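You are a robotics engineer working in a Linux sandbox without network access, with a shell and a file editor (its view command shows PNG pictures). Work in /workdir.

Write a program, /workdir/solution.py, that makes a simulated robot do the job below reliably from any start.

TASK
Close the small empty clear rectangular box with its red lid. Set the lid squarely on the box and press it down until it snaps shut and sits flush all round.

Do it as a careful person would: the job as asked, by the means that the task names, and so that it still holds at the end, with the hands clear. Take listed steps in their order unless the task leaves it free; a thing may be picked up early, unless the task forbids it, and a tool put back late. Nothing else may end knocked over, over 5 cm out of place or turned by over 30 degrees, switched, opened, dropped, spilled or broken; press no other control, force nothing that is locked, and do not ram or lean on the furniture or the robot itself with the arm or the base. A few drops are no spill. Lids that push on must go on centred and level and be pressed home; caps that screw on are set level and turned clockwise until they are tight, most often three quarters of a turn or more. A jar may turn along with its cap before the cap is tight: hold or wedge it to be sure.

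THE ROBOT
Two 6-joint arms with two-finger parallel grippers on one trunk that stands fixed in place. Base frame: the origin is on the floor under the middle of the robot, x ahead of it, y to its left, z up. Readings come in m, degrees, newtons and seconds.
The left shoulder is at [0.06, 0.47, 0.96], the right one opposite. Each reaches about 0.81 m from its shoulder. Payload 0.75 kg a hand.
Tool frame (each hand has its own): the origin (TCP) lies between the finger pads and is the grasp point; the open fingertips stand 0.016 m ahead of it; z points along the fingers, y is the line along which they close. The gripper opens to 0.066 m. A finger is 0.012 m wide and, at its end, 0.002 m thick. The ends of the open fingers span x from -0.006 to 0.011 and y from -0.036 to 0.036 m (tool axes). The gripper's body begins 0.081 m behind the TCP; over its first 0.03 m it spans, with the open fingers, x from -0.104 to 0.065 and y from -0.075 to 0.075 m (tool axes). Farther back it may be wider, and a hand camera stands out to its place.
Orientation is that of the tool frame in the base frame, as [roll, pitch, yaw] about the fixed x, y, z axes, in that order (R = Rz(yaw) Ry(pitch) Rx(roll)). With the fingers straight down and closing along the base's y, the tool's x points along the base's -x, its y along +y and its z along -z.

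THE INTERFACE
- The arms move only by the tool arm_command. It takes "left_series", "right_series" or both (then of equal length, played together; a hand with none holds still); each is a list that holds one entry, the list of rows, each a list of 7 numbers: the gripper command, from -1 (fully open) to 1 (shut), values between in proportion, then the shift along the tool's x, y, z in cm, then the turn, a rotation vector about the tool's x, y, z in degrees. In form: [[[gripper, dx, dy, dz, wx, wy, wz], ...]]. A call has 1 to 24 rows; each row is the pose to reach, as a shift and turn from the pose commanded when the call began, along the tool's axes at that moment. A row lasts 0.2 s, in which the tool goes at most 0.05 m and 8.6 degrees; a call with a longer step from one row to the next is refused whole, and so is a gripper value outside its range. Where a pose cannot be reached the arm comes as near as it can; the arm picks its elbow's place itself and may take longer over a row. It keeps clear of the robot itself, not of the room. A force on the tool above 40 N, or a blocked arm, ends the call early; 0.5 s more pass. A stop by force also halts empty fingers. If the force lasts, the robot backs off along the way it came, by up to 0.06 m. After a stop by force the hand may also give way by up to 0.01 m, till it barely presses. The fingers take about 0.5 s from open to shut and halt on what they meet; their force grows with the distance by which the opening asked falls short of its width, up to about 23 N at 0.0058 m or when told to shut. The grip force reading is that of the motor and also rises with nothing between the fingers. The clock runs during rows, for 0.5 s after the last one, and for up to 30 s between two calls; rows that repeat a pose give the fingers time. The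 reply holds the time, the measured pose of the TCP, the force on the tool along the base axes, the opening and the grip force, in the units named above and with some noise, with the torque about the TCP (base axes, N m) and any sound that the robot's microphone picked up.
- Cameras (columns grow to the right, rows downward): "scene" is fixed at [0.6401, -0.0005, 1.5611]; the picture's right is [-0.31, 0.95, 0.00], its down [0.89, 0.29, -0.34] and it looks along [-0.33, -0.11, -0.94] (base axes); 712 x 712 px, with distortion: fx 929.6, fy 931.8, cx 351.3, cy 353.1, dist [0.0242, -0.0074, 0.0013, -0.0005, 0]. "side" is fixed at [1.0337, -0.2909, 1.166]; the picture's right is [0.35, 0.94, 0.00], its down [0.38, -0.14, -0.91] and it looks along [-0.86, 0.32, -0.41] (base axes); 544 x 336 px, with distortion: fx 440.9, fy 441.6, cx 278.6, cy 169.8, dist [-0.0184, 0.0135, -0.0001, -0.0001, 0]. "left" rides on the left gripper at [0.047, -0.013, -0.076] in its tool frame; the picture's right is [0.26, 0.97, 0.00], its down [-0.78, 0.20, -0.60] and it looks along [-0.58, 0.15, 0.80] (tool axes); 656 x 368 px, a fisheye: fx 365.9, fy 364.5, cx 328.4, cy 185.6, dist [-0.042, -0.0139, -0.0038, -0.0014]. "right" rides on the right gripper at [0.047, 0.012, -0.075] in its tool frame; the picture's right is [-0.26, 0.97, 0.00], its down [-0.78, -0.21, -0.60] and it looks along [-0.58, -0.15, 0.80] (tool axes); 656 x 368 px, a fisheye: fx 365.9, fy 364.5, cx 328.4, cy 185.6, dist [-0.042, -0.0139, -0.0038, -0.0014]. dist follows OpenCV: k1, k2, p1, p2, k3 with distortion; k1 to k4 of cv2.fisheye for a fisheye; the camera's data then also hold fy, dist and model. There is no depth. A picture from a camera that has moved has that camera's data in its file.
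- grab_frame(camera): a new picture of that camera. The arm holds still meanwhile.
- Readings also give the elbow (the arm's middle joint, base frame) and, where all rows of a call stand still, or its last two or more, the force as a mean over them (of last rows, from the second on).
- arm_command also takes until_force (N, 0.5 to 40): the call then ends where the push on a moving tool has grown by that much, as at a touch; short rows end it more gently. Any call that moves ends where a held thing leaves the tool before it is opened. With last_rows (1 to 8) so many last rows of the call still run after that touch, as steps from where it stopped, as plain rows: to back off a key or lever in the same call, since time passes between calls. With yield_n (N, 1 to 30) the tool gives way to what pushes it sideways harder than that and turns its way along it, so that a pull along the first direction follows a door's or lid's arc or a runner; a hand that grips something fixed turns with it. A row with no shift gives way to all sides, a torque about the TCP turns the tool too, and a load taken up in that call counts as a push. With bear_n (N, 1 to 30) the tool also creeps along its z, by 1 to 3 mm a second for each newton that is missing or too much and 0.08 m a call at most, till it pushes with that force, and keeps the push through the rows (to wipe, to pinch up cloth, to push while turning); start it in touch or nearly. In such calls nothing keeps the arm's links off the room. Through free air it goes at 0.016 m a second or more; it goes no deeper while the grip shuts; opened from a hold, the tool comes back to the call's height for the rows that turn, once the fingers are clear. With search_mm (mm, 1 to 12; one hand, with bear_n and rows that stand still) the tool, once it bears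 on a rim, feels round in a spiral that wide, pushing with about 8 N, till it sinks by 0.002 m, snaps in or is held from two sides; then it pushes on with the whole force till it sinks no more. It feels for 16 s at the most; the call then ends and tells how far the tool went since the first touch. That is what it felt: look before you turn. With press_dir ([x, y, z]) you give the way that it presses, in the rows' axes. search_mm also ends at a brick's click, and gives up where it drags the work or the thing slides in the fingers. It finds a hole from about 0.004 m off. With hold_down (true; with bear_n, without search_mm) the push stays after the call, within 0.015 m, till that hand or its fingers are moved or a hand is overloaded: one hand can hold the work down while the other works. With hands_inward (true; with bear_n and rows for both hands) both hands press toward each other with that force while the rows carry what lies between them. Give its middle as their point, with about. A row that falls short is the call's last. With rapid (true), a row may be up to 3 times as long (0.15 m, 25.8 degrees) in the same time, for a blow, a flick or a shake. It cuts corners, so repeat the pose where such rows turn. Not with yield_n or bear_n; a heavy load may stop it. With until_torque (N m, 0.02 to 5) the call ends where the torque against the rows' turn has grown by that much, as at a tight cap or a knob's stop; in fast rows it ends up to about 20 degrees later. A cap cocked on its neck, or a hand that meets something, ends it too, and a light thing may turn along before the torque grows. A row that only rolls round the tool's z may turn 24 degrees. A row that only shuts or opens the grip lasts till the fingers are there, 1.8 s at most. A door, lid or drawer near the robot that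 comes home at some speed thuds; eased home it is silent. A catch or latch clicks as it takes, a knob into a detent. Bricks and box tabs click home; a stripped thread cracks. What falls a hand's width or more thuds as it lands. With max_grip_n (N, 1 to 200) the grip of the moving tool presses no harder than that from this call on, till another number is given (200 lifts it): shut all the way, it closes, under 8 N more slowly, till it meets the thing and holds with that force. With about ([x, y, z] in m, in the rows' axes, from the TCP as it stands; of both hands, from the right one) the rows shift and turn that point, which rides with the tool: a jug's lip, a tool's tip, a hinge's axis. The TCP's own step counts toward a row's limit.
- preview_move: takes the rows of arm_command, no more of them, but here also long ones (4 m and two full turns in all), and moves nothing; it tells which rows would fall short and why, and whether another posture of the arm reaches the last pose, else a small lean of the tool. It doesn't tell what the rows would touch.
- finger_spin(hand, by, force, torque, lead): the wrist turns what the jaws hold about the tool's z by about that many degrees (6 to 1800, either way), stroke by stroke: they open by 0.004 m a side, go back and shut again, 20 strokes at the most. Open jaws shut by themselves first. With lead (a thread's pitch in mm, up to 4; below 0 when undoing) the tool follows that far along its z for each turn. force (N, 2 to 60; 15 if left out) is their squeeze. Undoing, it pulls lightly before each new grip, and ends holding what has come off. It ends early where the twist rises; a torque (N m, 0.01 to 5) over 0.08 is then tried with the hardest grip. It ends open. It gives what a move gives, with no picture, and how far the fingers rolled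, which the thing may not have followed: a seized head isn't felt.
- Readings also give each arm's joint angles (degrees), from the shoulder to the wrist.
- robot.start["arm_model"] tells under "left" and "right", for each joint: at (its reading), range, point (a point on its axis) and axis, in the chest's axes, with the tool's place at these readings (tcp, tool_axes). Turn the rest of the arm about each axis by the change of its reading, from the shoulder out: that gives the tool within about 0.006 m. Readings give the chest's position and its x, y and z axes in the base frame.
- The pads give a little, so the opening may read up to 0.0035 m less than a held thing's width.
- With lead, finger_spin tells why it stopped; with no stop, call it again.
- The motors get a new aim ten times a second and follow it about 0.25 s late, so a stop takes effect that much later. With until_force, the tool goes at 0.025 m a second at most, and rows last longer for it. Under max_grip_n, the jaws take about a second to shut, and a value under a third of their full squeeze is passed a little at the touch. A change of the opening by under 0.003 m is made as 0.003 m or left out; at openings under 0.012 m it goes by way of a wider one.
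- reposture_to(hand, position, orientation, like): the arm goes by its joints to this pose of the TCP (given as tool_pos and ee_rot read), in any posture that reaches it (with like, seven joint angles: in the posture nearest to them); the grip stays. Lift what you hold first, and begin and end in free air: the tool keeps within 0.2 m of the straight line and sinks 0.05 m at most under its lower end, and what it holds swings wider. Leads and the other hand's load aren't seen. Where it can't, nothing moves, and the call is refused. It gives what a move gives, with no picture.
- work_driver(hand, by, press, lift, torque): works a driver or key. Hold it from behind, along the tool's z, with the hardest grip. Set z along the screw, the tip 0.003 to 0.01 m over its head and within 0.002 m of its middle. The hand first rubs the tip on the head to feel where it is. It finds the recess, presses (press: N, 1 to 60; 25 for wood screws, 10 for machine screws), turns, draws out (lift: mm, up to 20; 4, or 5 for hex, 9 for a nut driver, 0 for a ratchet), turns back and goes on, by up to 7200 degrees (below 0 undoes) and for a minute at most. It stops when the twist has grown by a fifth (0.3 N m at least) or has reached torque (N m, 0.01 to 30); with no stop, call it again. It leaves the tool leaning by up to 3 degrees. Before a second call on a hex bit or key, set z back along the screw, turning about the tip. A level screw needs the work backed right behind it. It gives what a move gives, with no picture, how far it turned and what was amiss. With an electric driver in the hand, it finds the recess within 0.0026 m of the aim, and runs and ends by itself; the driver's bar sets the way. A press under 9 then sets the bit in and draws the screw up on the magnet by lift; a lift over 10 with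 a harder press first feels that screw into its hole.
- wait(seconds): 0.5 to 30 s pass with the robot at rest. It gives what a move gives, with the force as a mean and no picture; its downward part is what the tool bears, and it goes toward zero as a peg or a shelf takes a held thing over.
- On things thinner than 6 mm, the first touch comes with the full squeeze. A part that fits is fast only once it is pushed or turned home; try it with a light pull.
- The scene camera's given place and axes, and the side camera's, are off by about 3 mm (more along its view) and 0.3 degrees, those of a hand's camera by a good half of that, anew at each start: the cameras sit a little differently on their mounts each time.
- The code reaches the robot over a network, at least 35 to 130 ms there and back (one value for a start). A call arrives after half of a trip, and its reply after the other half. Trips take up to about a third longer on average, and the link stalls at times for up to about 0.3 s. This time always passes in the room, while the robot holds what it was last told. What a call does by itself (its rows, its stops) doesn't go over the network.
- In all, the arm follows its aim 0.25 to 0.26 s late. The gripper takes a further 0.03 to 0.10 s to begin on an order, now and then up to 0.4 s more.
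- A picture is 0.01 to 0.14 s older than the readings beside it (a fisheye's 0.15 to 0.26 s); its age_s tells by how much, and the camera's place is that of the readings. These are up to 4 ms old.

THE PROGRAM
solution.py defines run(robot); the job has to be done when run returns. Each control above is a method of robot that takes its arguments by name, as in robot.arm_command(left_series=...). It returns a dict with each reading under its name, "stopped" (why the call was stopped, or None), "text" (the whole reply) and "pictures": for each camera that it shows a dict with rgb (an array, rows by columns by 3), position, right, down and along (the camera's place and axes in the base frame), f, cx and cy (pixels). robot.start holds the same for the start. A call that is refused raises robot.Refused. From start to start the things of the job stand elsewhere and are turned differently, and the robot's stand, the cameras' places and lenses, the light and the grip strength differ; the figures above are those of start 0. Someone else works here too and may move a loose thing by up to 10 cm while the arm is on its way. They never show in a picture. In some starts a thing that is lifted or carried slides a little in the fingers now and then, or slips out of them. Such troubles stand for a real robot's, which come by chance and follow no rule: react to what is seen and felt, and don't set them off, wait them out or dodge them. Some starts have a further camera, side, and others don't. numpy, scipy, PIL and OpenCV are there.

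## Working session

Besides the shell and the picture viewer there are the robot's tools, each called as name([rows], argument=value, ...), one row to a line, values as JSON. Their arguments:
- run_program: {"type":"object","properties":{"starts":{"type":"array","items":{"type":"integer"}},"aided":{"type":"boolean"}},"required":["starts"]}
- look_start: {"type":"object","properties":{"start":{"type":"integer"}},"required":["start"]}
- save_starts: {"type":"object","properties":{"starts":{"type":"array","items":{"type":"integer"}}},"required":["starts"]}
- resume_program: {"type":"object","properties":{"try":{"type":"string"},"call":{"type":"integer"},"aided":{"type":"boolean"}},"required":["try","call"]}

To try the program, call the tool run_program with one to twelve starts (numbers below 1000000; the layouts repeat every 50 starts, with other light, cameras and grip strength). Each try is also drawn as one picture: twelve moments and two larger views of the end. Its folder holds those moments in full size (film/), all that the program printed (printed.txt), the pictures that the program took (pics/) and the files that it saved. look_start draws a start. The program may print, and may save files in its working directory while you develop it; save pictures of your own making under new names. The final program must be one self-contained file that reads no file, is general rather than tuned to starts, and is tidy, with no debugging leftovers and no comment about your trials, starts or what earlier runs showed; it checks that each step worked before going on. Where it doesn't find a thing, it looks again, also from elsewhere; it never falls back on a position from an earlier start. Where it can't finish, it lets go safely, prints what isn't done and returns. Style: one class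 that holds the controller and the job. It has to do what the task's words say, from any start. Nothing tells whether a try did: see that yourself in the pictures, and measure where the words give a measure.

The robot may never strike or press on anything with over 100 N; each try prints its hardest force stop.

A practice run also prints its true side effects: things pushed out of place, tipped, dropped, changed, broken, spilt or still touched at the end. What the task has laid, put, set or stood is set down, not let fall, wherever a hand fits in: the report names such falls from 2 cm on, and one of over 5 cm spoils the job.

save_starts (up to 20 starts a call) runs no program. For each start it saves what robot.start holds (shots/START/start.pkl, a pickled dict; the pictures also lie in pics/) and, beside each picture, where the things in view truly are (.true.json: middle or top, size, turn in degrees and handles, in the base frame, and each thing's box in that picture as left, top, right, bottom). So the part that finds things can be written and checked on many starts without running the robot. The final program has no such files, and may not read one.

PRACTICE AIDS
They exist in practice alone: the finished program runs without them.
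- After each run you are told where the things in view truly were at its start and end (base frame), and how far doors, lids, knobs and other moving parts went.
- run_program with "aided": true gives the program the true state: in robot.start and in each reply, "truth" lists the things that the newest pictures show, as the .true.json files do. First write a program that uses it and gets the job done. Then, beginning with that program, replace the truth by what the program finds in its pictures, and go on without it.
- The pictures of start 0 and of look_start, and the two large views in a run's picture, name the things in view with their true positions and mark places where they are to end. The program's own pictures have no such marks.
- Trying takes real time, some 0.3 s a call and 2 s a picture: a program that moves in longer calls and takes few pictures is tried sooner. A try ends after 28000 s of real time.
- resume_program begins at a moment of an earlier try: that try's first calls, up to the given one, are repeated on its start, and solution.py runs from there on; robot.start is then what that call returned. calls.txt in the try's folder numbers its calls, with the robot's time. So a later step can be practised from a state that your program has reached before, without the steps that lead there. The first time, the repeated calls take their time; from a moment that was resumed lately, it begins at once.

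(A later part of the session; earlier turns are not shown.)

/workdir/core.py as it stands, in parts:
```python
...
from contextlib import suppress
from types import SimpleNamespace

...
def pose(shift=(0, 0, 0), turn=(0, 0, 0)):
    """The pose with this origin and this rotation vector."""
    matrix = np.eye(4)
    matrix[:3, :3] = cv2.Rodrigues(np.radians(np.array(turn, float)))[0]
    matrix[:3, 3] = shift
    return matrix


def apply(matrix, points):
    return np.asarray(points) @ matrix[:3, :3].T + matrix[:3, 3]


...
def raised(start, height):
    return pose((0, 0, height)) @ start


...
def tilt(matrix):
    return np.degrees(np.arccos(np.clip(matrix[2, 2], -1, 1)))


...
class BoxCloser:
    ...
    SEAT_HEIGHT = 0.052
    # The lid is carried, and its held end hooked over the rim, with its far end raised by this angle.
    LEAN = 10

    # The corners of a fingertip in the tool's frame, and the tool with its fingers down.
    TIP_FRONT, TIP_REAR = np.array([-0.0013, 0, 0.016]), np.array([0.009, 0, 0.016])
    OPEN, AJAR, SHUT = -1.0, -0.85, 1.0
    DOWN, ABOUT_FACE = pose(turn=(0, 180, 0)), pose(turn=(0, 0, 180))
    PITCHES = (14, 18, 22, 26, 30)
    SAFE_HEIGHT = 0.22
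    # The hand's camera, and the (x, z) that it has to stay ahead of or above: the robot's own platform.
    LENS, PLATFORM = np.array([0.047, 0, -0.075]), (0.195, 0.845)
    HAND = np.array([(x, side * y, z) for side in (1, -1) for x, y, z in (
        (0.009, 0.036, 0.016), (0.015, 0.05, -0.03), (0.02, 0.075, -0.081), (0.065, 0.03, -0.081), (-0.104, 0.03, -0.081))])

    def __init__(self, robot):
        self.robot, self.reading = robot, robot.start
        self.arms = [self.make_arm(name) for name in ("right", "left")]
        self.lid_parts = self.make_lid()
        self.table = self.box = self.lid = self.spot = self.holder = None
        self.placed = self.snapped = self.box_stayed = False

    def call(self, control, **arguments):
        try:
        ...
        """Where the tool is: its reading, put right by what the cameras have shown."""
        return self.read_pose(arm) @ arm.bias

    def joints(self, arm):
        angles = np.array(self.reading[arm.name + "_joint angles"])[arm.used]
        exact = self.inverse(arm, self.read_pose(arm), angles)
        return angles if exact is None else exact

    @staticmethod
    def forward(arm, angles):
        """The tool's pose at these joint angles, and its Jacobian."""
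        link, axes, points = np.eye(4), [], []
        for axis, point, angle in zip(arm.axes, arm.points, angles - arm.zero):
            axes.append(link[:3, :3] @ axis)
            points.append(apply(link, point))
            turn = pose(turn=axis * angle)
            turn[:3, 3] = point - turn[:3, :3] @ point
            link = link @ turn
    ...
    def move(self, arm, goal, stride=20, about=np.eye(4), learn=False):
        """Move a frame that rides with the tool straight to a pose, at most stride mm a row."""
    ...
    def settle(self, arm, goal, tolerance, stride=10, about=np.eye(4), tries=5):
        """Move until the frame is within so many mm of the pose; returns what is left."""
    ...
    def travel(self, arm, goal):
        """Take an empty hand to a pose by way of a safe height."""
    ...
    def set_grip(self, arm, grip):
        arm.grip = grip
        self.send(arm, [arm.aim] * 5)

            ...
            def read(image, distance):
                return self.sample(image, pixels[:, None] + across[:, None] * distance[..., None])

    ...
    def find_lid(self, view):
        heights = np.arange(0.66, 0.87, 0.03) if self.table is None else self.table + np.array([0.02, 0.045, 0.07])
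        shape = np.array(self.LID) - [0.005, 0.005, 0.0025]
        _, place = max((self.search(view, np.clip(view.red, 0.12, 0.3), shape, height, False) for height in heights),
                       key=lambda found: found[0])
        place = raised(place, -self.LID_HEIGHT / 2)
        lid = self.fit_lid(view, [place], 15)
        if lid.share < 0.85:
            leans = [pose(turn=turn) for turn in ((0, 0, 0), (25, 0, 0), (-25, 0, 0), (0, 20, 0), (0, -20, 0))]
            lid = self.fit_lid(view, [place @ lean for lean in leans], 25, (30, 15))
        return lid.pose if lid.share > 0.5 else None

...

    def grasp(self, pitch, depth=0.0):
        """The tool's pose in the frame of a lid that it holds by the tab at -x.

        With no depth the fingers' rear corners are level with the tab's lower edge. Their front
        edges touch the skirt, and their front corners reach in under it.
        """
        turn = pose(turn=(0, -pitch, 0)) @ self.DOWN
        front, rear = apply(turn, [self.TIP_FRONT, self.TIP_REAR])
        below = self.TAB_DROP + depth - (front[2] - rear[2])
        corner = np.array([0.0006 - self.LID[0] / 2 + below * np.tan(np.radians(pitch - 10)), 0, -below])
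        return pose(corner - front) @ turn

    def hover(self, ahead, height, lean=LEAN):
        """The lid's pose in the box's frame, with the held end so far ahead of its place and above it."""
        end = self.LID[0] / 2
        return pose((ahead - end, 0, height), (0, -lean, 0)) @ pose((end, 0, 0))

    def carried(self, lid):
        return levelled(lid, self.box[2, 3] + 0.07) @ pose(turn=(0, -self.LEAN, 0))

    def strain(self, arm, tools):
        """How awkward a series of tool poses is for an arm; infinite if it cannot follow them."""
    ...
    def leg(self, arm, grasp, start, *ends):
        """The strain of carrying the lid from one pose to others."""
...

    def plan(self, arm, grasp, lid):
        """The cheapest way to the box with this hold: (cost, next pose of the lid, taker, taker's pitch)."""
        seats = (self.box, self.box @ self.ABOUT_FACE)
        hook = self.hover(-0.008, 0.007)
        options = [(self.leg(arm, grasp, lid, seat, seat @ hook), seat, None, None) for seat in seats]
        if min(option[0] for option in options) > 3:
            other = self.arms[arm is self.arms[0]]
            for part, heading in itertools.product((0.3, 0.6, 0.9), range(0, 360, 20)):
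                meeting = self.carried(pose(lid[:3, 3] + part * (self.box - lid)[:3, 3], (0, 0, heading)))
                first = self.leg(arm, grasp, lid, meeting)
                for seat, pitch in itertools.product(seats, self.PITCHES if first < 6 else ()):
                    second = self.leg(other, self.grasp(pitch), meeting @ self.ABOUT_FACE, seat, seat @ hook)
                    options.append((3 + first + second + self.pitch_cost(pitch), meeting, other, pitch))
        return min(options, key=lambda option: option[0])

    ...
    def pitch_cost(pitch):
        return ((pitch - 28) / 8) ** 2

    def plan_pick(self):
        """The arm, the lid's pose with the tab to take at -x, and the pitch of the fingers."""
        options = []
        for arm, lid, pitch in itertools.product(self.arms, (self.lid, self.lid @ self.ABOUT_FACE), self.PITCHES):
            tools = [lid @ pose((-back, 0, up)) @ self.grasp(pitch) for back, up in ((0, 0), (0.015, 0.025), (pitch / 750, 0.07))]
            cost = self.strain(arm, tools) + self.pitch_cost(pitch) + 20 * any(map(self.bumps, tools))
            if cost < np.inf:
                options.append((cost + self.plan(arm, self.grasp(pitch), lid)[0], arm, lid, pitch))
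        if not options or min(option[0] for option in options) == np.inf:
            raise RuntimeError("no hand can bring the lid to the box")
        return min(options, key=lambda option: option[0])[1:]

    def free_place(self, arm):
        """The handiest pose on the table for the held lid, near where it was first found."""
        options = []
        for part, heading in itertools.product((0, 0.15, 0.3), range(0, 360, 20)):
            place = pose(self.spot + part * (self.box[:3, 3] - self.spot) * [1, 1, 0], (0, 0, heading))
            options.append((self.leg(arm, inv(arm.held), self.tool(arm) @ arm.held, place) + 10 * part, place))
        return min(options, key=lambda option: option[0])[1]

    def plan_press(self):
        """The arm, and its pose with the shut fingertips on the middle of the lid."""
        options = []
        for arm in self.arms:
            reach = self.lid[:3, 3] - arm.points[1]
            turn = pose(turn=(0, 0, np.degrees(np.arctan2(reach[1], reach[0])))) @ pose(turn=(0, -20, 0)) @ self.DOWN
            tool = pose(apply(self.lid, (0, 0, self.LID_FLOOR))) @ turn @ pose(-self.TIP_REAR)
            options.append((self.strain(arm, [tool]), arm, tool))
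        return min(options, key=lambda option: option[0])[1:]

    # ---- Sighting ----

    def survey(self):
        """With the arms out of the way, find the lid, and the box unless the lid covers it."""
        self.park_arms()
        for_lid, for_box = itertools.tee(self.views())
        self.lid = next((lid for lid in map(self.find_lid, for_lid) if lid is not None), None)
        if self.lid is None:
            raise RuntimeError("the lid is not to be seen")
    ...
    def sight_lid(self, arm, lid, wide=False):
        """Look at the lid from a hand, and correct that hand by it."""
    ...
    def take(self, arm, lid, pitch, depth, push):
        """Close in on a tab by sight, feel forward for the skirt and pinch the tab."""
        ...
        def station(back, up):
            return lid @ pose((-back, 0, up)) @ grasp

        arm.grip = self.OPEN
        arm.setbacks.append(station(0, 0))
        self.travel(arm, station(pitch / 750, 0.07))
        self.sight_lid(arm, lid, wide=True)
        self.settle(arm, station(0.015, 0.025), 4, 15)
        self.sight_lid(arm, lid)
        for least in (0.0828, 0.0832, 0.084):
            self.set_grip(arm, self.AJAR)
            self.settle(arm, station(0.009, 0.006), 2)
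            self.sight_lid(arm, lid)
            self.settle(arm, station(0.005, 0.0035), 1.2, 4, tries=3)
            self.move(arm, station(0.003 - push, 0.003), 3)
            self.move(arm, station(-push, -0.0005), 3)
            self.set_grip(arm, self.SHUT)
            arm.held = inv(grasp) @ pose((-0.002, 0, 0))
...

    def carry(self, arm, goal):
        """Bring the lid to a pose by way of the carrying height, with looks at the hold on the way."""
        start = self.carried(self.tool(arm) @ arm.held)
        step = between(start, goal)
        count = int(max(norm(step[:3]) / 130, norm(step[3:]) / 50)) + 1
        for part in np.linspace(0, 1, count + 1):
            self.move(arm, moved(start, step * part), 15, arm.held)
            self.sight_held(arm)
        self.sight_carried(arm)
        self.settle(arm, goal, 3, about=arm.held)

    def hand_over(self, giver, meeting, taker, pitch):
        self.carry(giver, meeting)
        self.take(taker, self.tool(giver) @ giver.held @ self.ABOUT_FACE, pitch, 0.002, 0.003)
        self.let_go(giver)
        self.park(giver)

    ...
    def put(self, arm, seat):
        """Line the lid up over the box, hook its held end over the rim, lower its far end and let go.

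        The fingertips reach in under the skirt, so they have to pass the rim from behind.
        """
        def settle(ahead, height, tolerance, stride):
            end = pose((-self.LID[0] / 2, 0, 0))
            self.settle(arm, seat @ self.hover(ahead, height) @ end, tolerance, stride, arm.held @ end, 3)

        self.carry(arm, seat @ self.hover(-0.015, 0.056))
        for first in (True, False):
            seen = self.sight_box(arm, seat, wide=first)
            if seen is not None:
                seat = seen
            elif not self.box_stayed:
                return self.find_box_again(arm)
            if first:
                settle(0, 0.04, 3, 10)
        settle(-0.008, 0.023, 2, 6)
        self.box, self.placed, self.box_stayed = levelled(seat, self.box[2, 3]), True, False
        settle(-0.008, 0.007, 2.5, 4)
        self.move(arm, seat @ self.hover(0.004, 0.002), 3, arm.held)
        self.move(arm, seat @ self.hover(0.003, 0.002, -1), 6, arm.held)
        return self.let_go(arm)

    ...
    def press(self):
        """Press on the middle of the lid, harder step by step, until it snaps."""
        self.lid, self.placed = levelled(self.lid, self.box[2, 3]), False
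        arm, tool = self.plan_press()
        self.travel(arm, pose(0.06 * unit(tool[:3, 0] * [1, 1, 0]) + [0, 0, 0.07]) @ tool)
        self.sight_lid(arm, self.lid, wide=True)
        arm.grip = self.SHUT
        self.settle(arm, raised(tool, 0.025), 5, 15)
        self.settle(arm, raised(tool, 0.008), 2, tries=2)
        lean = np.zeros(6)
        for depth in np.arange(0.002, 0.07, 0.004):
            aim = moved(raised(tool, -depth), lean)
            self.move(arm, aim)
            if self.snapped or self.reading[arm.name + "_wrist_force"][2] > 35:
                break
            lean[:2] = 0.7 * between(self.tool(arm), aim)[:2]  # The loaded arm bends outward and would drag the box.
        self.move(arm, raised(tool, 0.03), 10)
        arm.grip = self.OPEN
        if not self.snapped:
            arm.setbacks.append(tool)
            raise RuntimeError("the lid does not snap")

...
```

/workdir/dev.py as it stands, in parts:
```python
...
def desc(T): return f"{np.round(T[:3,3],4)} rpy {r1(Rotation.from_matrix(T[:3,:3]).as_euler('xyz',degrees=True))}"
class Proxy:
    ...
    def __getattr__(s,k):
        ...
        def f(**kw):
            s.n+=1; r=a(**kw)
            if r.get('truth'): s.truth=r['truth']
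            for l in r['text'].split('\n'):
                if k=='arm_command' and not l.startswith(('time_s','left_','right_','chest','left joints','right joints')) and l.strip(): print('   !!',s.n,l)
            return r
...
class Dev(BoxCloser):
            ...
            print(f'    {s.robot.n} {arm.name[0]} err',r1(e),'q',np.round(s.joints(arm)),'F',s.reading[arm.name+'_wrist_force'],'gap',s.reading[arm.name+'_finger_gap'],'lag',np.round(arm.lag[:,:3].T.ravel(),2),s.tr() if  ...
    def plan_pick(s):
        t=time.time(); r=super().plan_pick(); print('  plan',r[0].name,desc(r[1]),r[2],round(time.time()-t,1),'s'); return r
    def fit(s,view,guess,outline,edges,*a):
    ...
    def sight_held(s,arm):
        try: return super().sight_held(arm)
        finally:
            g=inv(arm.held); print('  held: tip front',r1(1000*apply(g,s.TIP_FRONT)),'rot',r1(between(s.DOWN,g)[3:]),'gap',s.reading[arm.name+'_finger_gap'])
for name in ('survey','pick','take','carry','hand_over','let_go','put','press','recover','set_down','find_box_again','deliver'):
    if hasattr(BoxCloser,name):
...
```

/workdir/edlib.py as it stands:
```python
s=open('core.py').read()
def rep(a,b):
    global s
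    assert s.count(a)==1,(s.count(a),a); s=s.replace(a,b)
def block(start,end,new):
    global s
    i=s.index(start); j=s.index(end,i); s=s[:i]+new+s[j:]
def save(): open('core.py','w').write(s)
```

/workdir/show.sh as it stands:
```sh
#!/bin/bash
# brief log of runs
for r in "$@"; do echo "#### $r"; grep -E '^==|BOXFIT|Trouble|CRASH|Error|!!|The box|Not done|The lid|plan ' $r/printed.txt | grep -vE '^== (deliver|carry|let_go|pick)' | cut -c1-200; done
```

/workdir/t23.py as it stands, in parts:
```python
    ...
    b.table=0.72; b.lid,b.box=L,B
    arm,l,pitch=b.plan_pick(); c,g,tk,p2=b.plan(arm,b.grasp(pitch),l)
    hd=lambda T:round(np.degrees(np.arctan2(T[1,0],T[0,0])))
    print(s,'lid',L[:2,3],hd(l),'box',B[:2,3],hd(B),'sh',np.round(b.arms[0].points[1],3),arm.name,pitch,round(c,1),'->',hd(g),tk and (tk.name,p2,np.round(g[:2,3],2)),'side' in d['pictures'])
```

View /workdir/v/a.png

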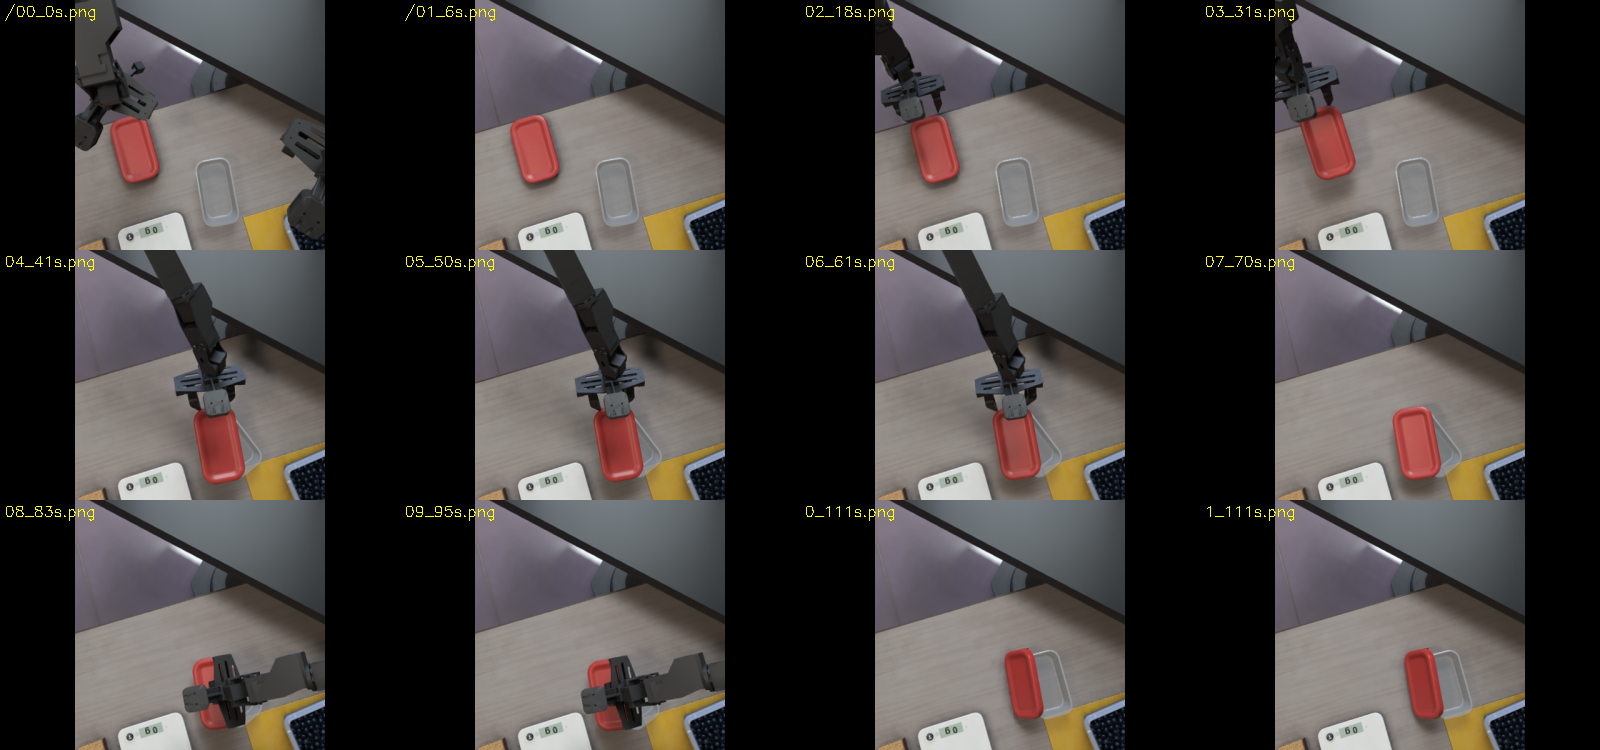

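```bash
cd /workdir; cat > ed3.py <<'E'
from edlib import *
rep('PITCHES = (14, 18, 22, 26, 30)','PITCHES = (26, 22, 18, 14, 10)')
rep('return ((pitch - 28) / 8) ** 2','return ((pitch - 23) / 7) ** 2')
block('    def grasp(self','    def hover(','''    def grasp(self, pitch, depth=0.0):
        """The tool's pose in the frame of a lid that it holds by the tab at -x.

        With no depth the fingertips end just above the tab's lower edge. Their front edges touch the
        skirt, and their front corners reach in under it, the farther the more the fingers lean.
        """
        turn = pose(turn=(0, -pitch, 0)) @ self.DOWN
        front, rear = apply(turn, [self.TIP_FRONT, self.TIP_REAR])
        below = min(0.006, self.TAB_DROP - (front[2] - rear[2])) + depth
        return pose((0.0002 * pitch - self.LID[0] / 2, 0, -below) - front) @ turn

''')
block('    def plan(self','    @staticmethod\n    def pitch_cost','''    def plan(self, arm, grasp, lid, limit=np.inf):
        """The cheapest way to the box with this hold: (cost, next pose of the lid, taker, taker's pitch)."""
        seats, hook = (self.box, self.box @ self.ABOUT_FACE), self.hover(-0.008, 0.007)
        best = min(((self.leg(arm, grasp, lid, seat, seat @ hook), seat, None, None) for seat in seats), key=itemgetter(0))
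        other = self.arms[arm is self.arms[0]]
        for part, heading in itertools.product((0.3, 0.6, 0.9), range(0, 360, 20)):
            if min(best[0], limit) < self.HAND_OVER_COST:
                break
            meeting = self.carried(pose(lid[:3, 3] + part * (self.box - lid)[:3, 3], (0, 0, heading)))
            first = self.HAND_OVER_COST + self.leg(arm, grasp, lid, meeting)
            for seat, pitch in itertools.product(seats, self.PITCHES):
                cost = first + self.pitch_cost(pitch)
                if cost < min(best[0], limit):
                    cost += self.leg(other, self.grasp(pitch), meeting @ self.ABOUT_FACE, seat, seat @ hook)
                    best = min(best, (cost, meeting, other, pitch), key=itemgetter(0))
        return best

''')
rep('from types import','from operator import itemgetter\nfrom types import')
rep('''    SAFE_HEIGHT = 0.22
''','''    SAFE_HEIGHT, HAND_OVER_COST = 0.22, 3
''')
block('    def plan_pick(','    def free_place(','''    def plan_pick(self):
        """The cheapest pick: (cost, arm, the lid's pose with the tab to take at -x, the fingers' pitch)."""
        best = (np.inf, None, None, None)
        for pitch, arm, lid in itertools.product(self.PITCHES, self.arms, (self.lid, self.lid @ self.ABOUT_FACE)):
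            grasp = self.grasp(pitch)
            tools = [lid @ pose((-back, 0, up)) @ grasp for back, up in ((0, 0), (0.015, 0.025), (pitch / 750, 0.07))]
            cost = self.strain(arm, tools) + self.pitch_cost(pitch) + 20 * any(map(self.bumps, tools))
            if cost < best[0]:
                cost += self.plan(arm, grasp, lid, best[0] - cost)[0]
                best = min(best, (cost, arm, lid, pitch), key=itemgetter(0))
        return best

''')
rep('''        return min(options, key=lambda option: option[0])[1]
''','''        return min(options, key=itemgetter(0))[1]
''')
block('    def plan_press(','    # ---- Sighting','''    def plan_touch(self, point):
        """The handier arm, and its pose with the shut fingertips at a point."""
        options = []
        for arm in self.arms:
            reach = point - arm.points[1]
            turn = pose(turn=(0, 0, np.degrees(np.arctan2(reach[1], reach[0])))) @ pose(turn=(0, -20, 0)) @ self.DOWN
            tool = pose(point) @ turn @ pose(-self.TIP_REAR)
            options.append((self.strain(arm, [tool]), arm, tool))
        return min(options, key=itemgetter(0))[1:]

''')
rep('key=lambda found: found[0]','key=itemgetter(0)')
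rep('arm, tool = self.plan_press()','arm, tool = self.plan_touch(apply(self.lid, (0, 0, self.LID_FLOOR)))')
block('        for least in (0.0828','    def carry(self','''        for allowance in (2, 2.5, 3.5):
            self.set_grip(arm, self.AJAR)
            self.settle(arm, station(0.011, 0.006), 2)
            self.sight_lid(arm, lid)
            self.settle(arm, station(0.007, 0.0035), 1.2, 4, tries=3)
            self.move(arm, station(0.002 - push, 0.003), 3)
            self.move(arm, station(-push, 0), 3)
            self.set_grip(arm, self.SHUT)
            arm.held = inv(grasp)
            with suppress(RuntimeError):
                self.sight_held(arm)
                short = 1000 * apply(grasp - inv(arm.held), self.TIP_FRONT)
                if short[0] < allowance and short[2] > -allowance - 1000 * depth:
                    arm.setbacks.pop()
                    self.holder = arm
                    return
                lid = self.tool(arm) @ arm.held
            push += 0.001
        raise RuntimeError("the fingers get too little of the tab")

    def pull_box(self):
        """With shut fingers inside it, draw the box a little toward where both hands reach well."""
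        middle = apply(inv(self.box), (0.46, 0, 0))[:2]
        axis = abs(middle).argmax()
        pull = self.box[:3, axis] * np.sign(middle[axis]) * (self.RIM[axis] / 2 + 0.025)
        arm, tool = self.plan_touch(apply(self.box, (0, 0, -0.02)))
        arm.grip = self.SHUT
        self.travel(arm, tool)
        self.move(arm, pose(pull) @ tool, 6)
        self.move(arm, pose(0.7 * pull) @ tool, 6)
        self.move(arm, raised(self.tool(arm), 0.06), 10)
        arm.grip = self.OPEN
        self.pulls += 1

    def pick(self):
        cost, arm, lid, pitch = self.plan_pick()
        if cost < np.inf and (cost < 15 or self.pulls or self.lid[2, 3] > self.spot[2] or arm.setbacks):
            self.take(arm, lid, pitch, *((0, 0.003) if lid[2, 3] < self.table + 0.022 else (0.001, 0.002)))
            self.move(arm, raised(self.tool(arm), 0.015), 5, learn=True)
        elif self.pulls < 2 and self.lid[2, 3] < self.table + 0.022:
            self.pull_box()
        else:
            raise RuntimeError("no hand can bring the lid to the box")

''')
rep('@ self.ABOUT_FACE, pitch, 0.002, 0.003)','@ self.ABOUT_FACE, pitch, 0.001, 0.0015)')
rep('''        self.placed = self.snapped = self.box_stayed = False
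''','''        self.placed = self.snapped = self.box_stayed = False
        self.pulls = 0
''')
rep('''        self.carry(arm, seat @ self.hover(-0.015, 0.056))
''','''        lead = 0.0012 * (tilt(arm.held) - 152)  # The more upright the hand, the more of the rim the tab hides.
        self.carry(arm, seat @ self.hover(lead - 0.012, 0.056))
''')
rep('settle(0, 0.04, 3, 10)','settle(lead, 0.04, 3, 10)')
save()
d=open('dev.py').read()
d=d.replace("print('  plan',r[0].name,desc(r[1]),r[2],round(time.time()-t,1),'s'); return r","print('  plan',round(r[0],1),*((r[1].name,desc(r[2]),r[3]) if r[1] else ()),round(time.time()-t,1),'s'); return r").replace("'find_box_again','deliver'","'find_box_again','deliver','pull_box','take_aside'")
d=d.replace("if k=='arm_command' and not l.startswith(('time_s',","if k=='arm_command' and not l.startswith(('stops so far','time_s',")
open('dev.py','w').write(d)
t=open('t23.py').read()
t=t.replace("arm,l,pitch=b.plan_pick(); c,g","t0=time.time(); C,arm,l,pitch=b.plan_pick(); t0=time.time()-t0\n    if arm is None: print(s,'none',round(t0,1)); continue\n    c,g").replace("'sh',np.round(b.arms[0].points[1],3),","'C',round(C,1),f'{t0:.1f}s',")
open('t23.py','w').write(t)
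E
python ed3.py && python t23.py | cut -c1-200
```

```text
0 lid [ 0.601 -0.177] 45 box [ 0.519 -0.037] -63 C 7.3 3.8s right 22 7.3 -> 100 ('left', 26, array([ 0.53, -0.05])) True
1 lid [ 0.53  -0.177] 45 box [ 0.439 -0.046] 126 C 1.3 0.0s right 22 1.3 -> 126 None True
2 lid [ 0.46  -0.177] 45 box [0.453 0.059] -142 C 1.2 0.2s right 18 0.3 -> 38 None True
3 lid [ 0.53  -0.177] 45 box [0.397 0.04 ] -22 C 3.3 1.6s right 22 3.3 -> 100 ('left', 22, array([ 0.45, -0.05])) True
4 lid [ 0.53  -0.177] 45 box [0.434 0.05 ] 34 C 0.3 0.0s right 22 0.2 -> 34 None True
5 lid [ 0.495 -0.141] 45 box [ 0.396 -0.027] -31 C 2.1 0.7s right 18 1.6 -> -31 None True
6 lid [ 0.53  -0.177] 45 box [0.438 0.038] 132 C 4.4 2.4s right 22 4.3 -> 80 ('left', 18, array([0.45, 0.02])) True
7 lid [ 0.35 -0.1 ] 180 box [0.346 0.11 ] -106 C 7.0 0.4s right 10 2.5 -> 74 None True
8 lid [ 0.53  -0.177] 45 box [0.395 0.025] -36 C 3.3 1.4s right 22 3.3 -> 100 ('left', 22, array([ 0.45, -0.06])) True
9 lid [ 0.495 -0.141] 45 box [0.367 0.142] 69 C 0.5 0.0s right 18 0.0 -> 69 None True
10 lid [ 0.495 -0.141] 45 box [0.346 0.156] -89 C 0.7 0.0s right 22 0.4 -> 91 None True
11 lid [ 0.53  -0.106] 45 box [0.355 0.127] -87 C 0.1 0.0s right 22 0.1 -> 93 None True
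12 lid [ 0.53  -0.106] 45 box [0.371 0.052] -78 C 0.2 0.0s right 22 0.1 -> 102 None True
13 lid [ 0.53  -0.106] 45 box [0.395 0.043] -139 C 0.0 0.0s right 22 0.0 -> 41 None True
14 none 2.2
15 lid [ 0.53  -0.177] 45 box [0.419 0.07 ] 152 C 3.5 1.5s right 22 3.4 -> 60 ('left', 22, array([0.43, 0.05])) True
16 lid [ 0.53  -0.177] 45 box [ 0.485 -0.038] 59 C 0.0 0.0s right 22 0.0 -> 59 None True
17 lid [ 0.53  -0.177] 45 box [0.37  0.093] 126 C 6.5 3.5s right 22 6.5 -> 80 ('left', 14, array([ 0.43, -0.01])) True
18 lid [ 0.495 -0.141] 45 box [0.397 0.093] 150 C 3.9 1.9s right 18 3.4 -> 120 ('left', 22, array([ 0.47, -0.07])) True
19 lid [ 0.566 -0.141] 45 box [0.465 0.116] 150 C 4.3 1.9s right 22 4.3 -> 80 ('left', 18, array([0.48, 0.09])) True
20 lid [ 0.53  -0.177] 45 box [0.39  0.107] 179 C 3.8 2.1s right 22 3.8 -> 100 ('left', 22, array([ 0.45, -0.01])) True
21 lid [ 0.53  -0.177] 45 box [ 0.386 -0.031] -58 C 0.3 0.0s right 22 0.3 -> 122 None True
22 lid [ 0.53  -0.106] 45 box [0.415 0.105] 164 C 3.6 1.8s right 22 3.6 -> 100 ('left', 22, array([0.46, 0.02])) True
23 lid [ 0.53  -0.177] 45 box [0.525 0.013] 43 C 0.0 0.0s right 22 0.0 -> 43 None True
24 lid [ 0.566 -0.141] 45 box [0.416 0.078] 58 C 0.0 0.0s right 22 0.0 -> 58 None True
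25 lid [ 0.35 -0.1 ] 180 box [0.354 0.097] 35 C 7.4 0.4s right 10 2.9 -> 35 None True
26 lid [ 0.566 -0.141] 45 box [0.396 0.051] -170 C 0.1 0.0s right 22 0.1 -> 10 None True
27 lid [ 0.53  -0.106] 45 box [0.359 0.059] -51 C 1.7 0.1s right 22 1.7 -> 129 None True
28 lid [ 0.53  -0.106] 45 box [0.418 0.185] -42 C 7.3 3.4s right 22 7.3 -> 80 ('left', 10, array([0.46, 0.07])) True
29 lid [ 0.53  -0.177] 45 box [0.366 0.083] -72 C 0.2 0.0s right 22 0.2 -> 108 None True
```

```bash
cd /workdir; cat > ed4.py <<'E'
from edlib import *
block('        if cost < np.inf and (cost < 15','    def carry(self','''        on_table = self.lid[2, 3] < self.table + 0.022
        if cost > 15 and on_table and self.pulls < 2:
            self.pull_box()
        elif cost == np.inf:
            raise RuntimeError("no hand can bring the lid to the box")
        else:
            self.take(arm, lid, pitch, *((0, 0.003) if on_table else (0.001, 0.002)))
            self.move(arm, raised(self.tool(arm), 0.015), 5, learn=True)

''')
save()
E
python ed4.py
```

```text
(no output)
```

run_program(starts=[2,7,14,0,3,9], aided=true)

```text
start 2: the program ran to its end; ended at 134 s after 83 calls; force stops 0; side effects: none; picture: runs/020_start2/film.png
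truly, at the start (base frame, m): sample box middle [0.453, 0.059, 0.75], turned -142.0 degrees; lid middle [0.46, -0.177, 0.738], turned -135.0 degrees; kitchen scale tare button middle [0.657, -0.078, 0.739], slid to -0.0 (shut 0.0, open 0.002); storage box middle [0.423, 0.416, 0.788], turned -129.0 degrees; kitchen scale middle [0.679, 0.021, 0.729], turned -45.0 degrees
truly, at the end (base frame, m): sample box middle [0.457, 0.054, 0.75], turned -141.0 degrees; storage box middle [0.423, 0.416, 0.788], turned -129.0 degrees
truly, parts that move: kitchen scale tare button slides from 0 (shut) to 2 (open) mm: -0 at the start, -0 to -0 on the way, -0 at the end; black cord lock plunger slides from 0 (shut) to 3 (open) mm: -0 at the start, -0 to -0 on the way, -0 at the end

start 7: the program ran to its end; ended at 46 s after 24 calls; force stops 0; side effects: none; picture: runs/020_start7/film.png
truly, at the start (base frame, m): sample box middle [0.346, 0.11, 0.75], turned -106.0 degrees; lid middle [0.35, -0.1, 0.738], turned 180.0 degrees; kitchen scale tare button middle [0.559, -0.17, 0.739], slid to -0.0 (shut 0.0, open 0.002); kitchen scale middle [0.645, -0.115, 0.729], turned -90.0 degrees; sanding block middle [0.6, -0.265, 0.735], turned -178.0 degrees; rubber stamp middle [0.575, -0.345, 0.759], turned 180.0 degrees
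truly, at the end (base frame, m): sample box middle [0.346, 0.11, 0.75], turned -106.0 degrees; lid middle [0.348, -0.101, 0.738], turned -178.0 degrees; kitchen scale middle [0.645, -0.115, 0.729], turned -90.0 degrees; sanding block middle [0.6, -0.265, 0.735], turned -178.0 degrees; rubber stamp middle [0.575, -0.345, 0.759], turned 180.0 degrees; marker pen middle [0.73, -0.285, 0.729], turned -100.0 degrees; ink pad middle [0.605, -0.445, 0.728], turned -90.0 degrees; metal scoop middle [0.875, -0.035, 0.741], turned -176.0 degrees; test drawcord middle [0.87, -0.257, 0.721]
truly, parts that move: kitchen scale tare button slides from 0 (shut) to 2 (open) mm: -0 at the start, -0 to -0 on the way, -0 at the end

start 14: the program ran to its end; ended at 173 s after 94 calls; force stops 0; side effects: none; picture: runs/020_start14/film.png
truly, at the start (base frame, m): sample box middle [0.336, 0.082, 0.75], turned -12.0 degrees; lid middle [0.35, -0.1, 0.738], turned -180.0 degrees; kitchen scale tare button middle [0.559, -0.17, 0.739], slid to -0.0 (shut 0.0, open 0.002)
truly, at the end (base frame, m): sample box middle [0.378, 0.072, 0.75], turned -14.0 degrees; rubber stamp middle [0.575, -0.345, 0.759], turned -180.0 degrees; ink pad middle [0.605, -0.445, 0.728], turned -90.0 degrees; sanding block middle [0.6, -0.265, 0.735], turned -178.0 degrees
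truly, parts that move: kitchen scale tare button slides from 0 (shut) to 2 (open) mm: -0 at the start, -0 to -0 on the way, -0 at the end

start 0: the program ran to its end; ended at 116 s after 68 calls; force stops 1, the hardest at 40 N; side effects: none; picture: runs/020_start0/film.png
truly, at the start (base frame, m): sample box middle [0.519, -0.037, 0.75], turned -63.0 degrees; lid middle [0.601, -0.177, 0.738], turned -135.0 degrees; storage box middle [0.564, 0.416, 0.788], turned -129.0 degrees
truly, at the end (base frame, m): sample box middle [0.519, -0.037, 0.75], turned -63.0 degrees; storage box middle [0.564, 0.416, 0.788], turned -129.0 degrees
truly, parts that move: kitchen scale tare button slides from 0 (shut) to 2 (open) mm: -0 at the start, -0 to -0 on the way, -0 at the end

start 3: the program ran to its end; ended at 480 s after 283 calls; force stops 0; side effects: none; picture: runs/020_start3/film.png
truly, at the start (base frame, m): sample box middle [0.397, 0.04, 0.75], turned -22.0 degrees; storage box middle [0.493, 0.416, 0.788], turned -129.0 degrees; lid middle [0.53, -0.177, 0.738], turned -135.0 degrees; kitchen scale middle [0.75, 0.021, 0.729], turned -45.0 degrees
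truly, at the end (base frame, m): sample box middle [0.376, 0.059, 0.75], turned 15.0 degrees; storage box middle [0.493, 0.416, 0.788], turned -129.0 degrees; plastic dish middle [0.399, 0.724, 0.739], turned -135.0 degrees; cord lock without plunger middle [0.398, 0.741, 0.73], turned -95.0 degrees; cord lock middle [0.36, 0.75, 0.73], turned -125.0 degrees; cord lock middle [0.397, 0.781, 0.73], turned 65.0 degrees
truly, parts that move: black cord lock plunger slides from 0 (shut) to 3 (open) mm: -0 at the start, -0 to -0 on the way, -0 at the end; kitchen scale tare button slides from 0 (shut) to 2 (open) mm: -0 at the start, -0 to -0 on the way, -0 at the end

start 9: the program ran to its end; ended at 84 s after 53 calls; force stops 0; side effects: none; picture: runs/020_start9/film.png
truly, at the start (base frame, m): sample box middle [0.367, 0.142, 0.75], turned 69.0 degrees; storage box middle [0.458, 0.451, 0.788], turned -129.0 degrees; lid middle [0.495, -0.141, 0.738], turned -135.0 degrees; kitchen scale middle [0.714, 0.057, 0.729], turned -45.0 degrees; kitchen scale tare button middle [0.692, -0.043, 0.739], slid to -0.0 (shut 0.0, open 0.002)
truly, at the end (base frame, m): sample box middle [0.371, 0.144, 0.75], turned 70.0 degrees; storage box middle [0.458, 0.451, 0.788], turned -129.0 degrees; lid middle [0.371, 0.144, 0.779], turned -110.0 degrees; plastic dish middle [0.364, 0.759, 0.739], turned -135.0 degrees
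truly, parts that move: kitchen scale tare button slides from 0 (shut) to 2 (open) mm: -0 at the start, -0 to -0 on the way, -0 at the end; burred cord lock plunger slides from 0 (shut) to 3 (open) mm: -0 at the start, -0 to -0 on the way, -0 at the end; black cord lock plunger slides from 0 (shut) to 3 (open) mm: -0 at the start, -0 to -0 on the way, -0 at the end
```

```bash
cd /workdir; ./show.sh runs/020*
```

```text
#### runs/020_start0
== survey call 0 t 0.0
  plan 5.6 right [ 0.5968 -0.1739  0.7229] rpy [ 0.   0.  44.4] 22 3.4 s
== take call 3 t 6.1 right [ 0.5968 -0.1739  0.7229] rpy [ 0.   0.  44.4] 22 0 0.003
== hand_over call 19 t 34.1 right [ 0.5236 -0.0461  0.8349] rpy [  0. -10. 100.] left 26
== take call 28 t 48.2 left [ 0.5231 -0.0469  0.8329] rpy [  0.1   9.8 -80.2] 26 0.001 0.0015
== put call 51 t 85.1 left [ 0.5151 -0.0321  0.7649] rpy [  0.    0.  -63.2]
   !! 52 stopped in row 3 (left hand): the force on the tool passed its limit at 40 N (the readings are from after the stop); the commanded pose is now the measured one
Trouble: the left arm was stopped: stopped in row 3 (left hand): the force on the tool passed its limit at 40 N (the readings are from after the stop); the commanded pose is now the measured one
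== recover call 52 t 86.4
== take_aside call 52 t 86.4 left
== set_down call 56 t 93.1 left
== survey call 60 t 104.8
  plan inf 0.0 s
Trouble: no hand can bring the lid to the box
== recover call 61 t 104.8
== survey call 61 t 104.8
  plan inf 0.0 s
Trouble: no hand can bring the lid to the box
== recover call 62 t 104.8
== survey call 62 t 104.8
  plan inf 0.0 s
Trouble: no hand can bring the lid to the box
== recover call 63 t 104.8
== survey call 63 t 104.8
  plan inf 0.0 s
Trouble: no hand can bring the lid to the box
== recover call 64 t 104.8
== survey call 64 t 104.8
  plan inf 0.0 s
Trouble: no hand can bring the lid to the box
== recover call 65 t 104.8
== survey call 65 t 104.8
  plan inf 0.0 s
Trouble: no hand can bring the lid to the box
== recover call 66 t 104.8
== survey call 66 t 104.8
  plan inf 0.0 s
Trouble: no hand can bring the lid to the box
== recover call 67 t 104.8
== survey call 67 t 104.8
  plan inf 0.0 s
Trouble: no hand can bring the lid to the box
== recover call 68 t 104.8
Not done: the lid has not snapped onto the box.
#### runs/020_start14
== survey call 0 t 0.0
  plan inf 4.0 s
== pull_box call 3 t 6.9
== survey call 8 t 27.9
  plan 13.2 right [ 0.3443 -0.0967  0.7218] rpy [   0.     0.  -179.8] 10 2.7 s
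== take call 11 t 33.8 right [ 0.3443 -0.0967  0.7218] rpy [   0.     0.  -179.8] 10 0 0.003
== hand_over call 33 t 70.9 right [ 0.3491 -0.0446  0.8338] rpy [  0. -10. 140.] left 18
== take call 39 t 81.8 left [ 0.3476 -0.0465  0.8322] rpy [ -0.7   9.8 -40.2] 18 0.001 0.0015
== put call 63 t 119.2 left [0.3667 0.079  0.7638] rpy [  0.    0.  -14.1]
  BOXFIT left wide share 1.00 d [-0.2  4.2  5.6  2.1 -0.   1. ] rel [-1.4 -0.7 65.4 -1.5 -8.7 -0. ] true [-3.9 -0.9 66.5] yaw 0.0 tilt 9
  BOXFIT left near share 0.91 d [ 0.2 -0.2 -0.7  0.1  0.3  0.1] rel [ 11.   -0.4  55.5  -0.2 -10.3  -0.2] true [ 8.5 -1.1 55.5] yaw -1.0 tilt 10
== survey call 78 t 142.9
== press call 81 t 148.9
   !! 90 heard: snap
== survey call 91 t 167.2
The box is shut.
#### runs/020_start2
== survey call 0 t 0.0
  plan 1.0 right [ 0.4628 -0.1818  0.7337] rpy [ 0.   0.  44.7] 18 0.6 s
== take call 3 t 6.0 right [ 0.4628 -0.1818  0.7337] rpy [ 0.   0.  44.7] 18 0 0.003
== put call 20 t 31.5 right [0.4563 0.0553 0.7757] rpy [ 0.   0.  38.1]
   !! 21 stopped in row 8 (right hand): the held thing left the tool; the commanded pose is now the measured one
Trouble: the right arm was stopped: stopped in row 8 (right hand): the held thing left the tool; the commanded pose is now the measured one
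== recover call 21 t 34.2
== survey call 25 t 43.4
  plan 0.8 right [ 0.4633 -0.1738  0.7337] rpy [ 0.   0.  45.9] 18 0.3 s
== take call 26 t 43.4 right [ 0.4633 -0.1738  0.7337] rpy [ 0.   0.  45.9] 18 0 0.003
== put call 43 t 67.4 right [0.4564 0.0554 0.7757] rpy [ 0.   0.  38.1]
  BOXFIT right wide share 0.96 d [-1.9  0.3  2.5  0.1  1.5  0.5] rel [ -1.1  -1.   69.5  -1.3 -11.4  -0.6] true [-2.7 -1.7 69.5] yaw 0.0 tilt 11
  BOXFIT right near share 1.00 d [ 1.2  0.2 -0.3  0.   0.1  0.1] rel [10.2  0.2 54.2 -0.4 -9.9 -0. ] true [ 8.6 -0.5 53.5] yaw 0.0 tilt 9
== survey call 64 t 98.7
== press call 67 t 105.3
   !! 79 heard: snap
== survey call 80 t 127.8
The box is shut.
#### runs/020_start3
== survey call 0 t 0.0
  plan 3.4 right [ 0.5301 -0.1817  0.7248] rpy [ 0.   0.  45.1] 22 1.4 s
== take call 3 t 6.1 right [ 0.5301 -0.1817  0.7248] rpy [ 0.   0.  45.1] 22 0 0.003
== hand_over call 21 t 35.2 right [ 0.4514 -0.0499  0.8368] rpy [  0. -10. 100.] left 22
== take call 31 t 51.1 left [ 0.452  -0.0517  0.8358] rpy [ -0.1   9.5 -79.9] 22 0.001 0.0015
== put call 52 t 84.2 left [0.3964 0.0365 0.7668] rpy [  0.    0.  -22.5]
Trouble: the left arm cannot reach along that way
== recover call 56 t 90.4
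== take_aside call 56 t 90.4 left
== set_down call 62 t 97.8 left
== survey call 67 t 113.8
  plan 8.6 right [ 0.4882 -0.1176  0.7248] rpy [  0.    0.  119.7] 10 6.9 s
== take call 68 t 113.8 right [ 0.4882 -0.1176  0.7248] rpy [  0.    0.  119.7] 10 0 0.003
== hand_over call 85 t 147.5 right [0.3696 0.0314 0.8368] rpy [  0. -10. 120.] left 10
== take call 94 t 161.5 left [0.3707 0.0315 0.8363] rpy [ -0.2   9.7 -60.2] 10 0.001 0.0015
Trouble: the fingers get too little of the tab
== recover call 128 t 209.5
== take_aside call 132 t 218.8 right
== set_down call 142 t 230.7 right
== survey call 147 t 246.7
  plan 7.8 right [ 0.5183 -0.1716  0.7248] rpy [  0.    0.  103.2] 10 6.1 s
== take call 148 t 246.7 right [ 0.5183 -0.1716  0.7248] rpy [  0.    0.  103.2] 10 0 0.003
== put call 165 t 279.6 right [0.3566 0.0477 0.7668] rpy [ 0.   0.  15.3]
  BOXFIT right wide share 0.91 d [-1.1 -0.9  5.8 -0.5  1.2 -0.3] rel [10.6  1.8 61.9  0.3 -8.4  0.2] true [ 8.8  1.8 62.5] yaw 1.0 tilt 8
  BOXFIT right near share 0.85 d [ 0.2 -0.4 -0.5  0.3 -0.1 -0.1] rel [19.2  0.2 53.7 -0.6 -9.4  0.4] true [17.5 -0.5 54.5] yaw 1.0 tilt 9
   !! 183 right hand out of reach, approached as far as the arm can: row 5 (row 5: the arm would meet the robot's body; short by 0.003 m and 0.0 degrees)
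   !! 184 right hand out of reach, approached as far as the arm can: row 2 (row 2: the arm would meet the robot's body; short by 0.003 m and 0.0 degrees)
   !! 185 right hand out of reach, approached as far as the arm can: row 2 (row 2: the arm would meet the robot's body; short by 0.004 m and 0.0 degrees)
== survey call 189 t 318.6
  plan inf 3.7 s
Trouble: no hand can bring the lid to the box
== recover call 192 t 325.3
== survey call 192 t 325.3
  plan 8.5 right [0.359  0.0474 0.773 ] rpy [11.7 -6.8 15.3] 10 2.9 s
== take call 193 t 325.3 right [0.359  0.0474 0.773 ] rpy [11.7 -6.8 15.3] 10 0.001 0.002
== put call 209 t 358.1 right [0.3595 0.0438 0.7668] rpy [ 0.   0.  13.6]
  BOXFIT right wide share 0.98 d [ 4.6 13.3  1.7  5.6 -2.7  3.6] rel [ 5.2 -7.  67.6 -5.  -5.6 -3. ] true [ 4.  -7.5 67.5] yaw -2.0 tilt 6
  BOXFIT right near share 0.93 d [ 1.4 -2.  -1.2  0.4 -0.1 -0.4] rel [18.6  3.5 54.3 -0.  -9.3  0.2] true [17.6  3.1 53.5] yaw 2.0 tilt 8
== survey call 227 t 385.9
  plan 6.0 right [0.3638 0.0592 0.7799] rpy [-7.3 -7.7 17.6] 10 0.1 s
== take call 230 t 392.6 right [0.3638 0.0592 0.7799] rpy [-7.3 -7.7 17.6] 10 0.001 0.002
== put call 246 t 417.5 right [0.3655 0.0551 0.7668] rpy [ 0.   0.  16.7]
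  BOXFIT right wide share 1.00 d [ 6.   1.6 -3.3  0.1  0.4 -0.3] rel [  1.5   1.2  75.4  -0.1 -10.5   0.5] true [ 1.  -0.3 74.5] yaw 0.0 tilt 9
  BOXFIT right near share 0.93 d [ 0.3  0.1 -0.5 -0.1 -0.4 -0.2] rel [21.8  0.7 55.6  0.3 -9.6  0.1] true [20.9  0.2 53.5] yaw 0.0 tilt 8
== survey call 265 t 445.7
== press call 268 t 452.6
   !! 279 heard: snap
== survey call 280 t 474.4
The box is shut.
#### runs/020_start7
== survey call 0 t 0.0
  plan 7.4 right [ 0.3545 -0.1034  0.7281] rpy [  0.    0.  179.9] 10 1.2 s
== take call 3 t 6.1 right [ 0.3545 -0.1034  0.7281] rpy [  0.    0.  179.9] 10 0 0.003
Trouble: the lid is not where it was
== recover call 22 t 40.8
== survey call 24 t 45.4
Trouble: the right arm cannot reach along that way
== recover call 24 t 45.4
== survey call 24 t 45.4
Trouble: the right arm cannot reach along that way
== recover call 24 t 45.4
== survey call 24 t 45.4
Trouble: the right arm cannot reach along that way
== recover call 24 t 45.4
== survey call 24 t 45.4
Trouble: the right arm cannot reach along that way
== recover call 24 t 45.4
== survey call 24 t 45.4
Trouble: the right arm cannot reach along that way
== recover call 24 t 45.4
== survey call 24 t 45.4
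Trouble: the right arm cannot reach along that way
== recover call 24 t 45.4
== survey call 24 t 45.4
Trouble: the right arm cannot reach along that way
== recover call 24 t 45.4
== survey call 24 t 45.4
Trouble: the right arm cannot reach along that way
== recover call 24 t 45.4
Not done: the lid has not snapped onto the box.
#### runs/020_start9
== survey call 0 t 0.0
  plan 0.5 right [ 0.4953 -0.1433  0.72  ] rpy [ 0.  0. 45.] 18 0.1 s
== take call 3 t 5.6 right [ 0.4953 -0.1433  0.72  ] rpy [ 0.  0. 45.] 18 0 0.003
== put call 18 t 27.5 right [0.3638 0.1418 0.762 ] rpy [ 0.   0.  68.7]
  BOXFIT right wide share 0.98 d [-0.8 -1.7  6.1 -0.5  1.1  1. ] rel [ -0.7  -1.4  63.7  -1.5 -10.6  -1.3] true [-3.2 -0.1 64.5] yaw 0.0 tilt 10
  BOXFIT right near share 0.93 d [-0.3  1.   0.7  0.   0.1 -0.1] rel [ 9.1 -1.7 52.3 -0.4 -9.4  0.1] true [ 7.  -1.7 52.5] yaw 0.0 tilt 9
== survey call 38 t 56.6
== press call 41 t 63.5
   !! 49 heard: snap
== survey call 50 t 79.5
The box is shut.
```

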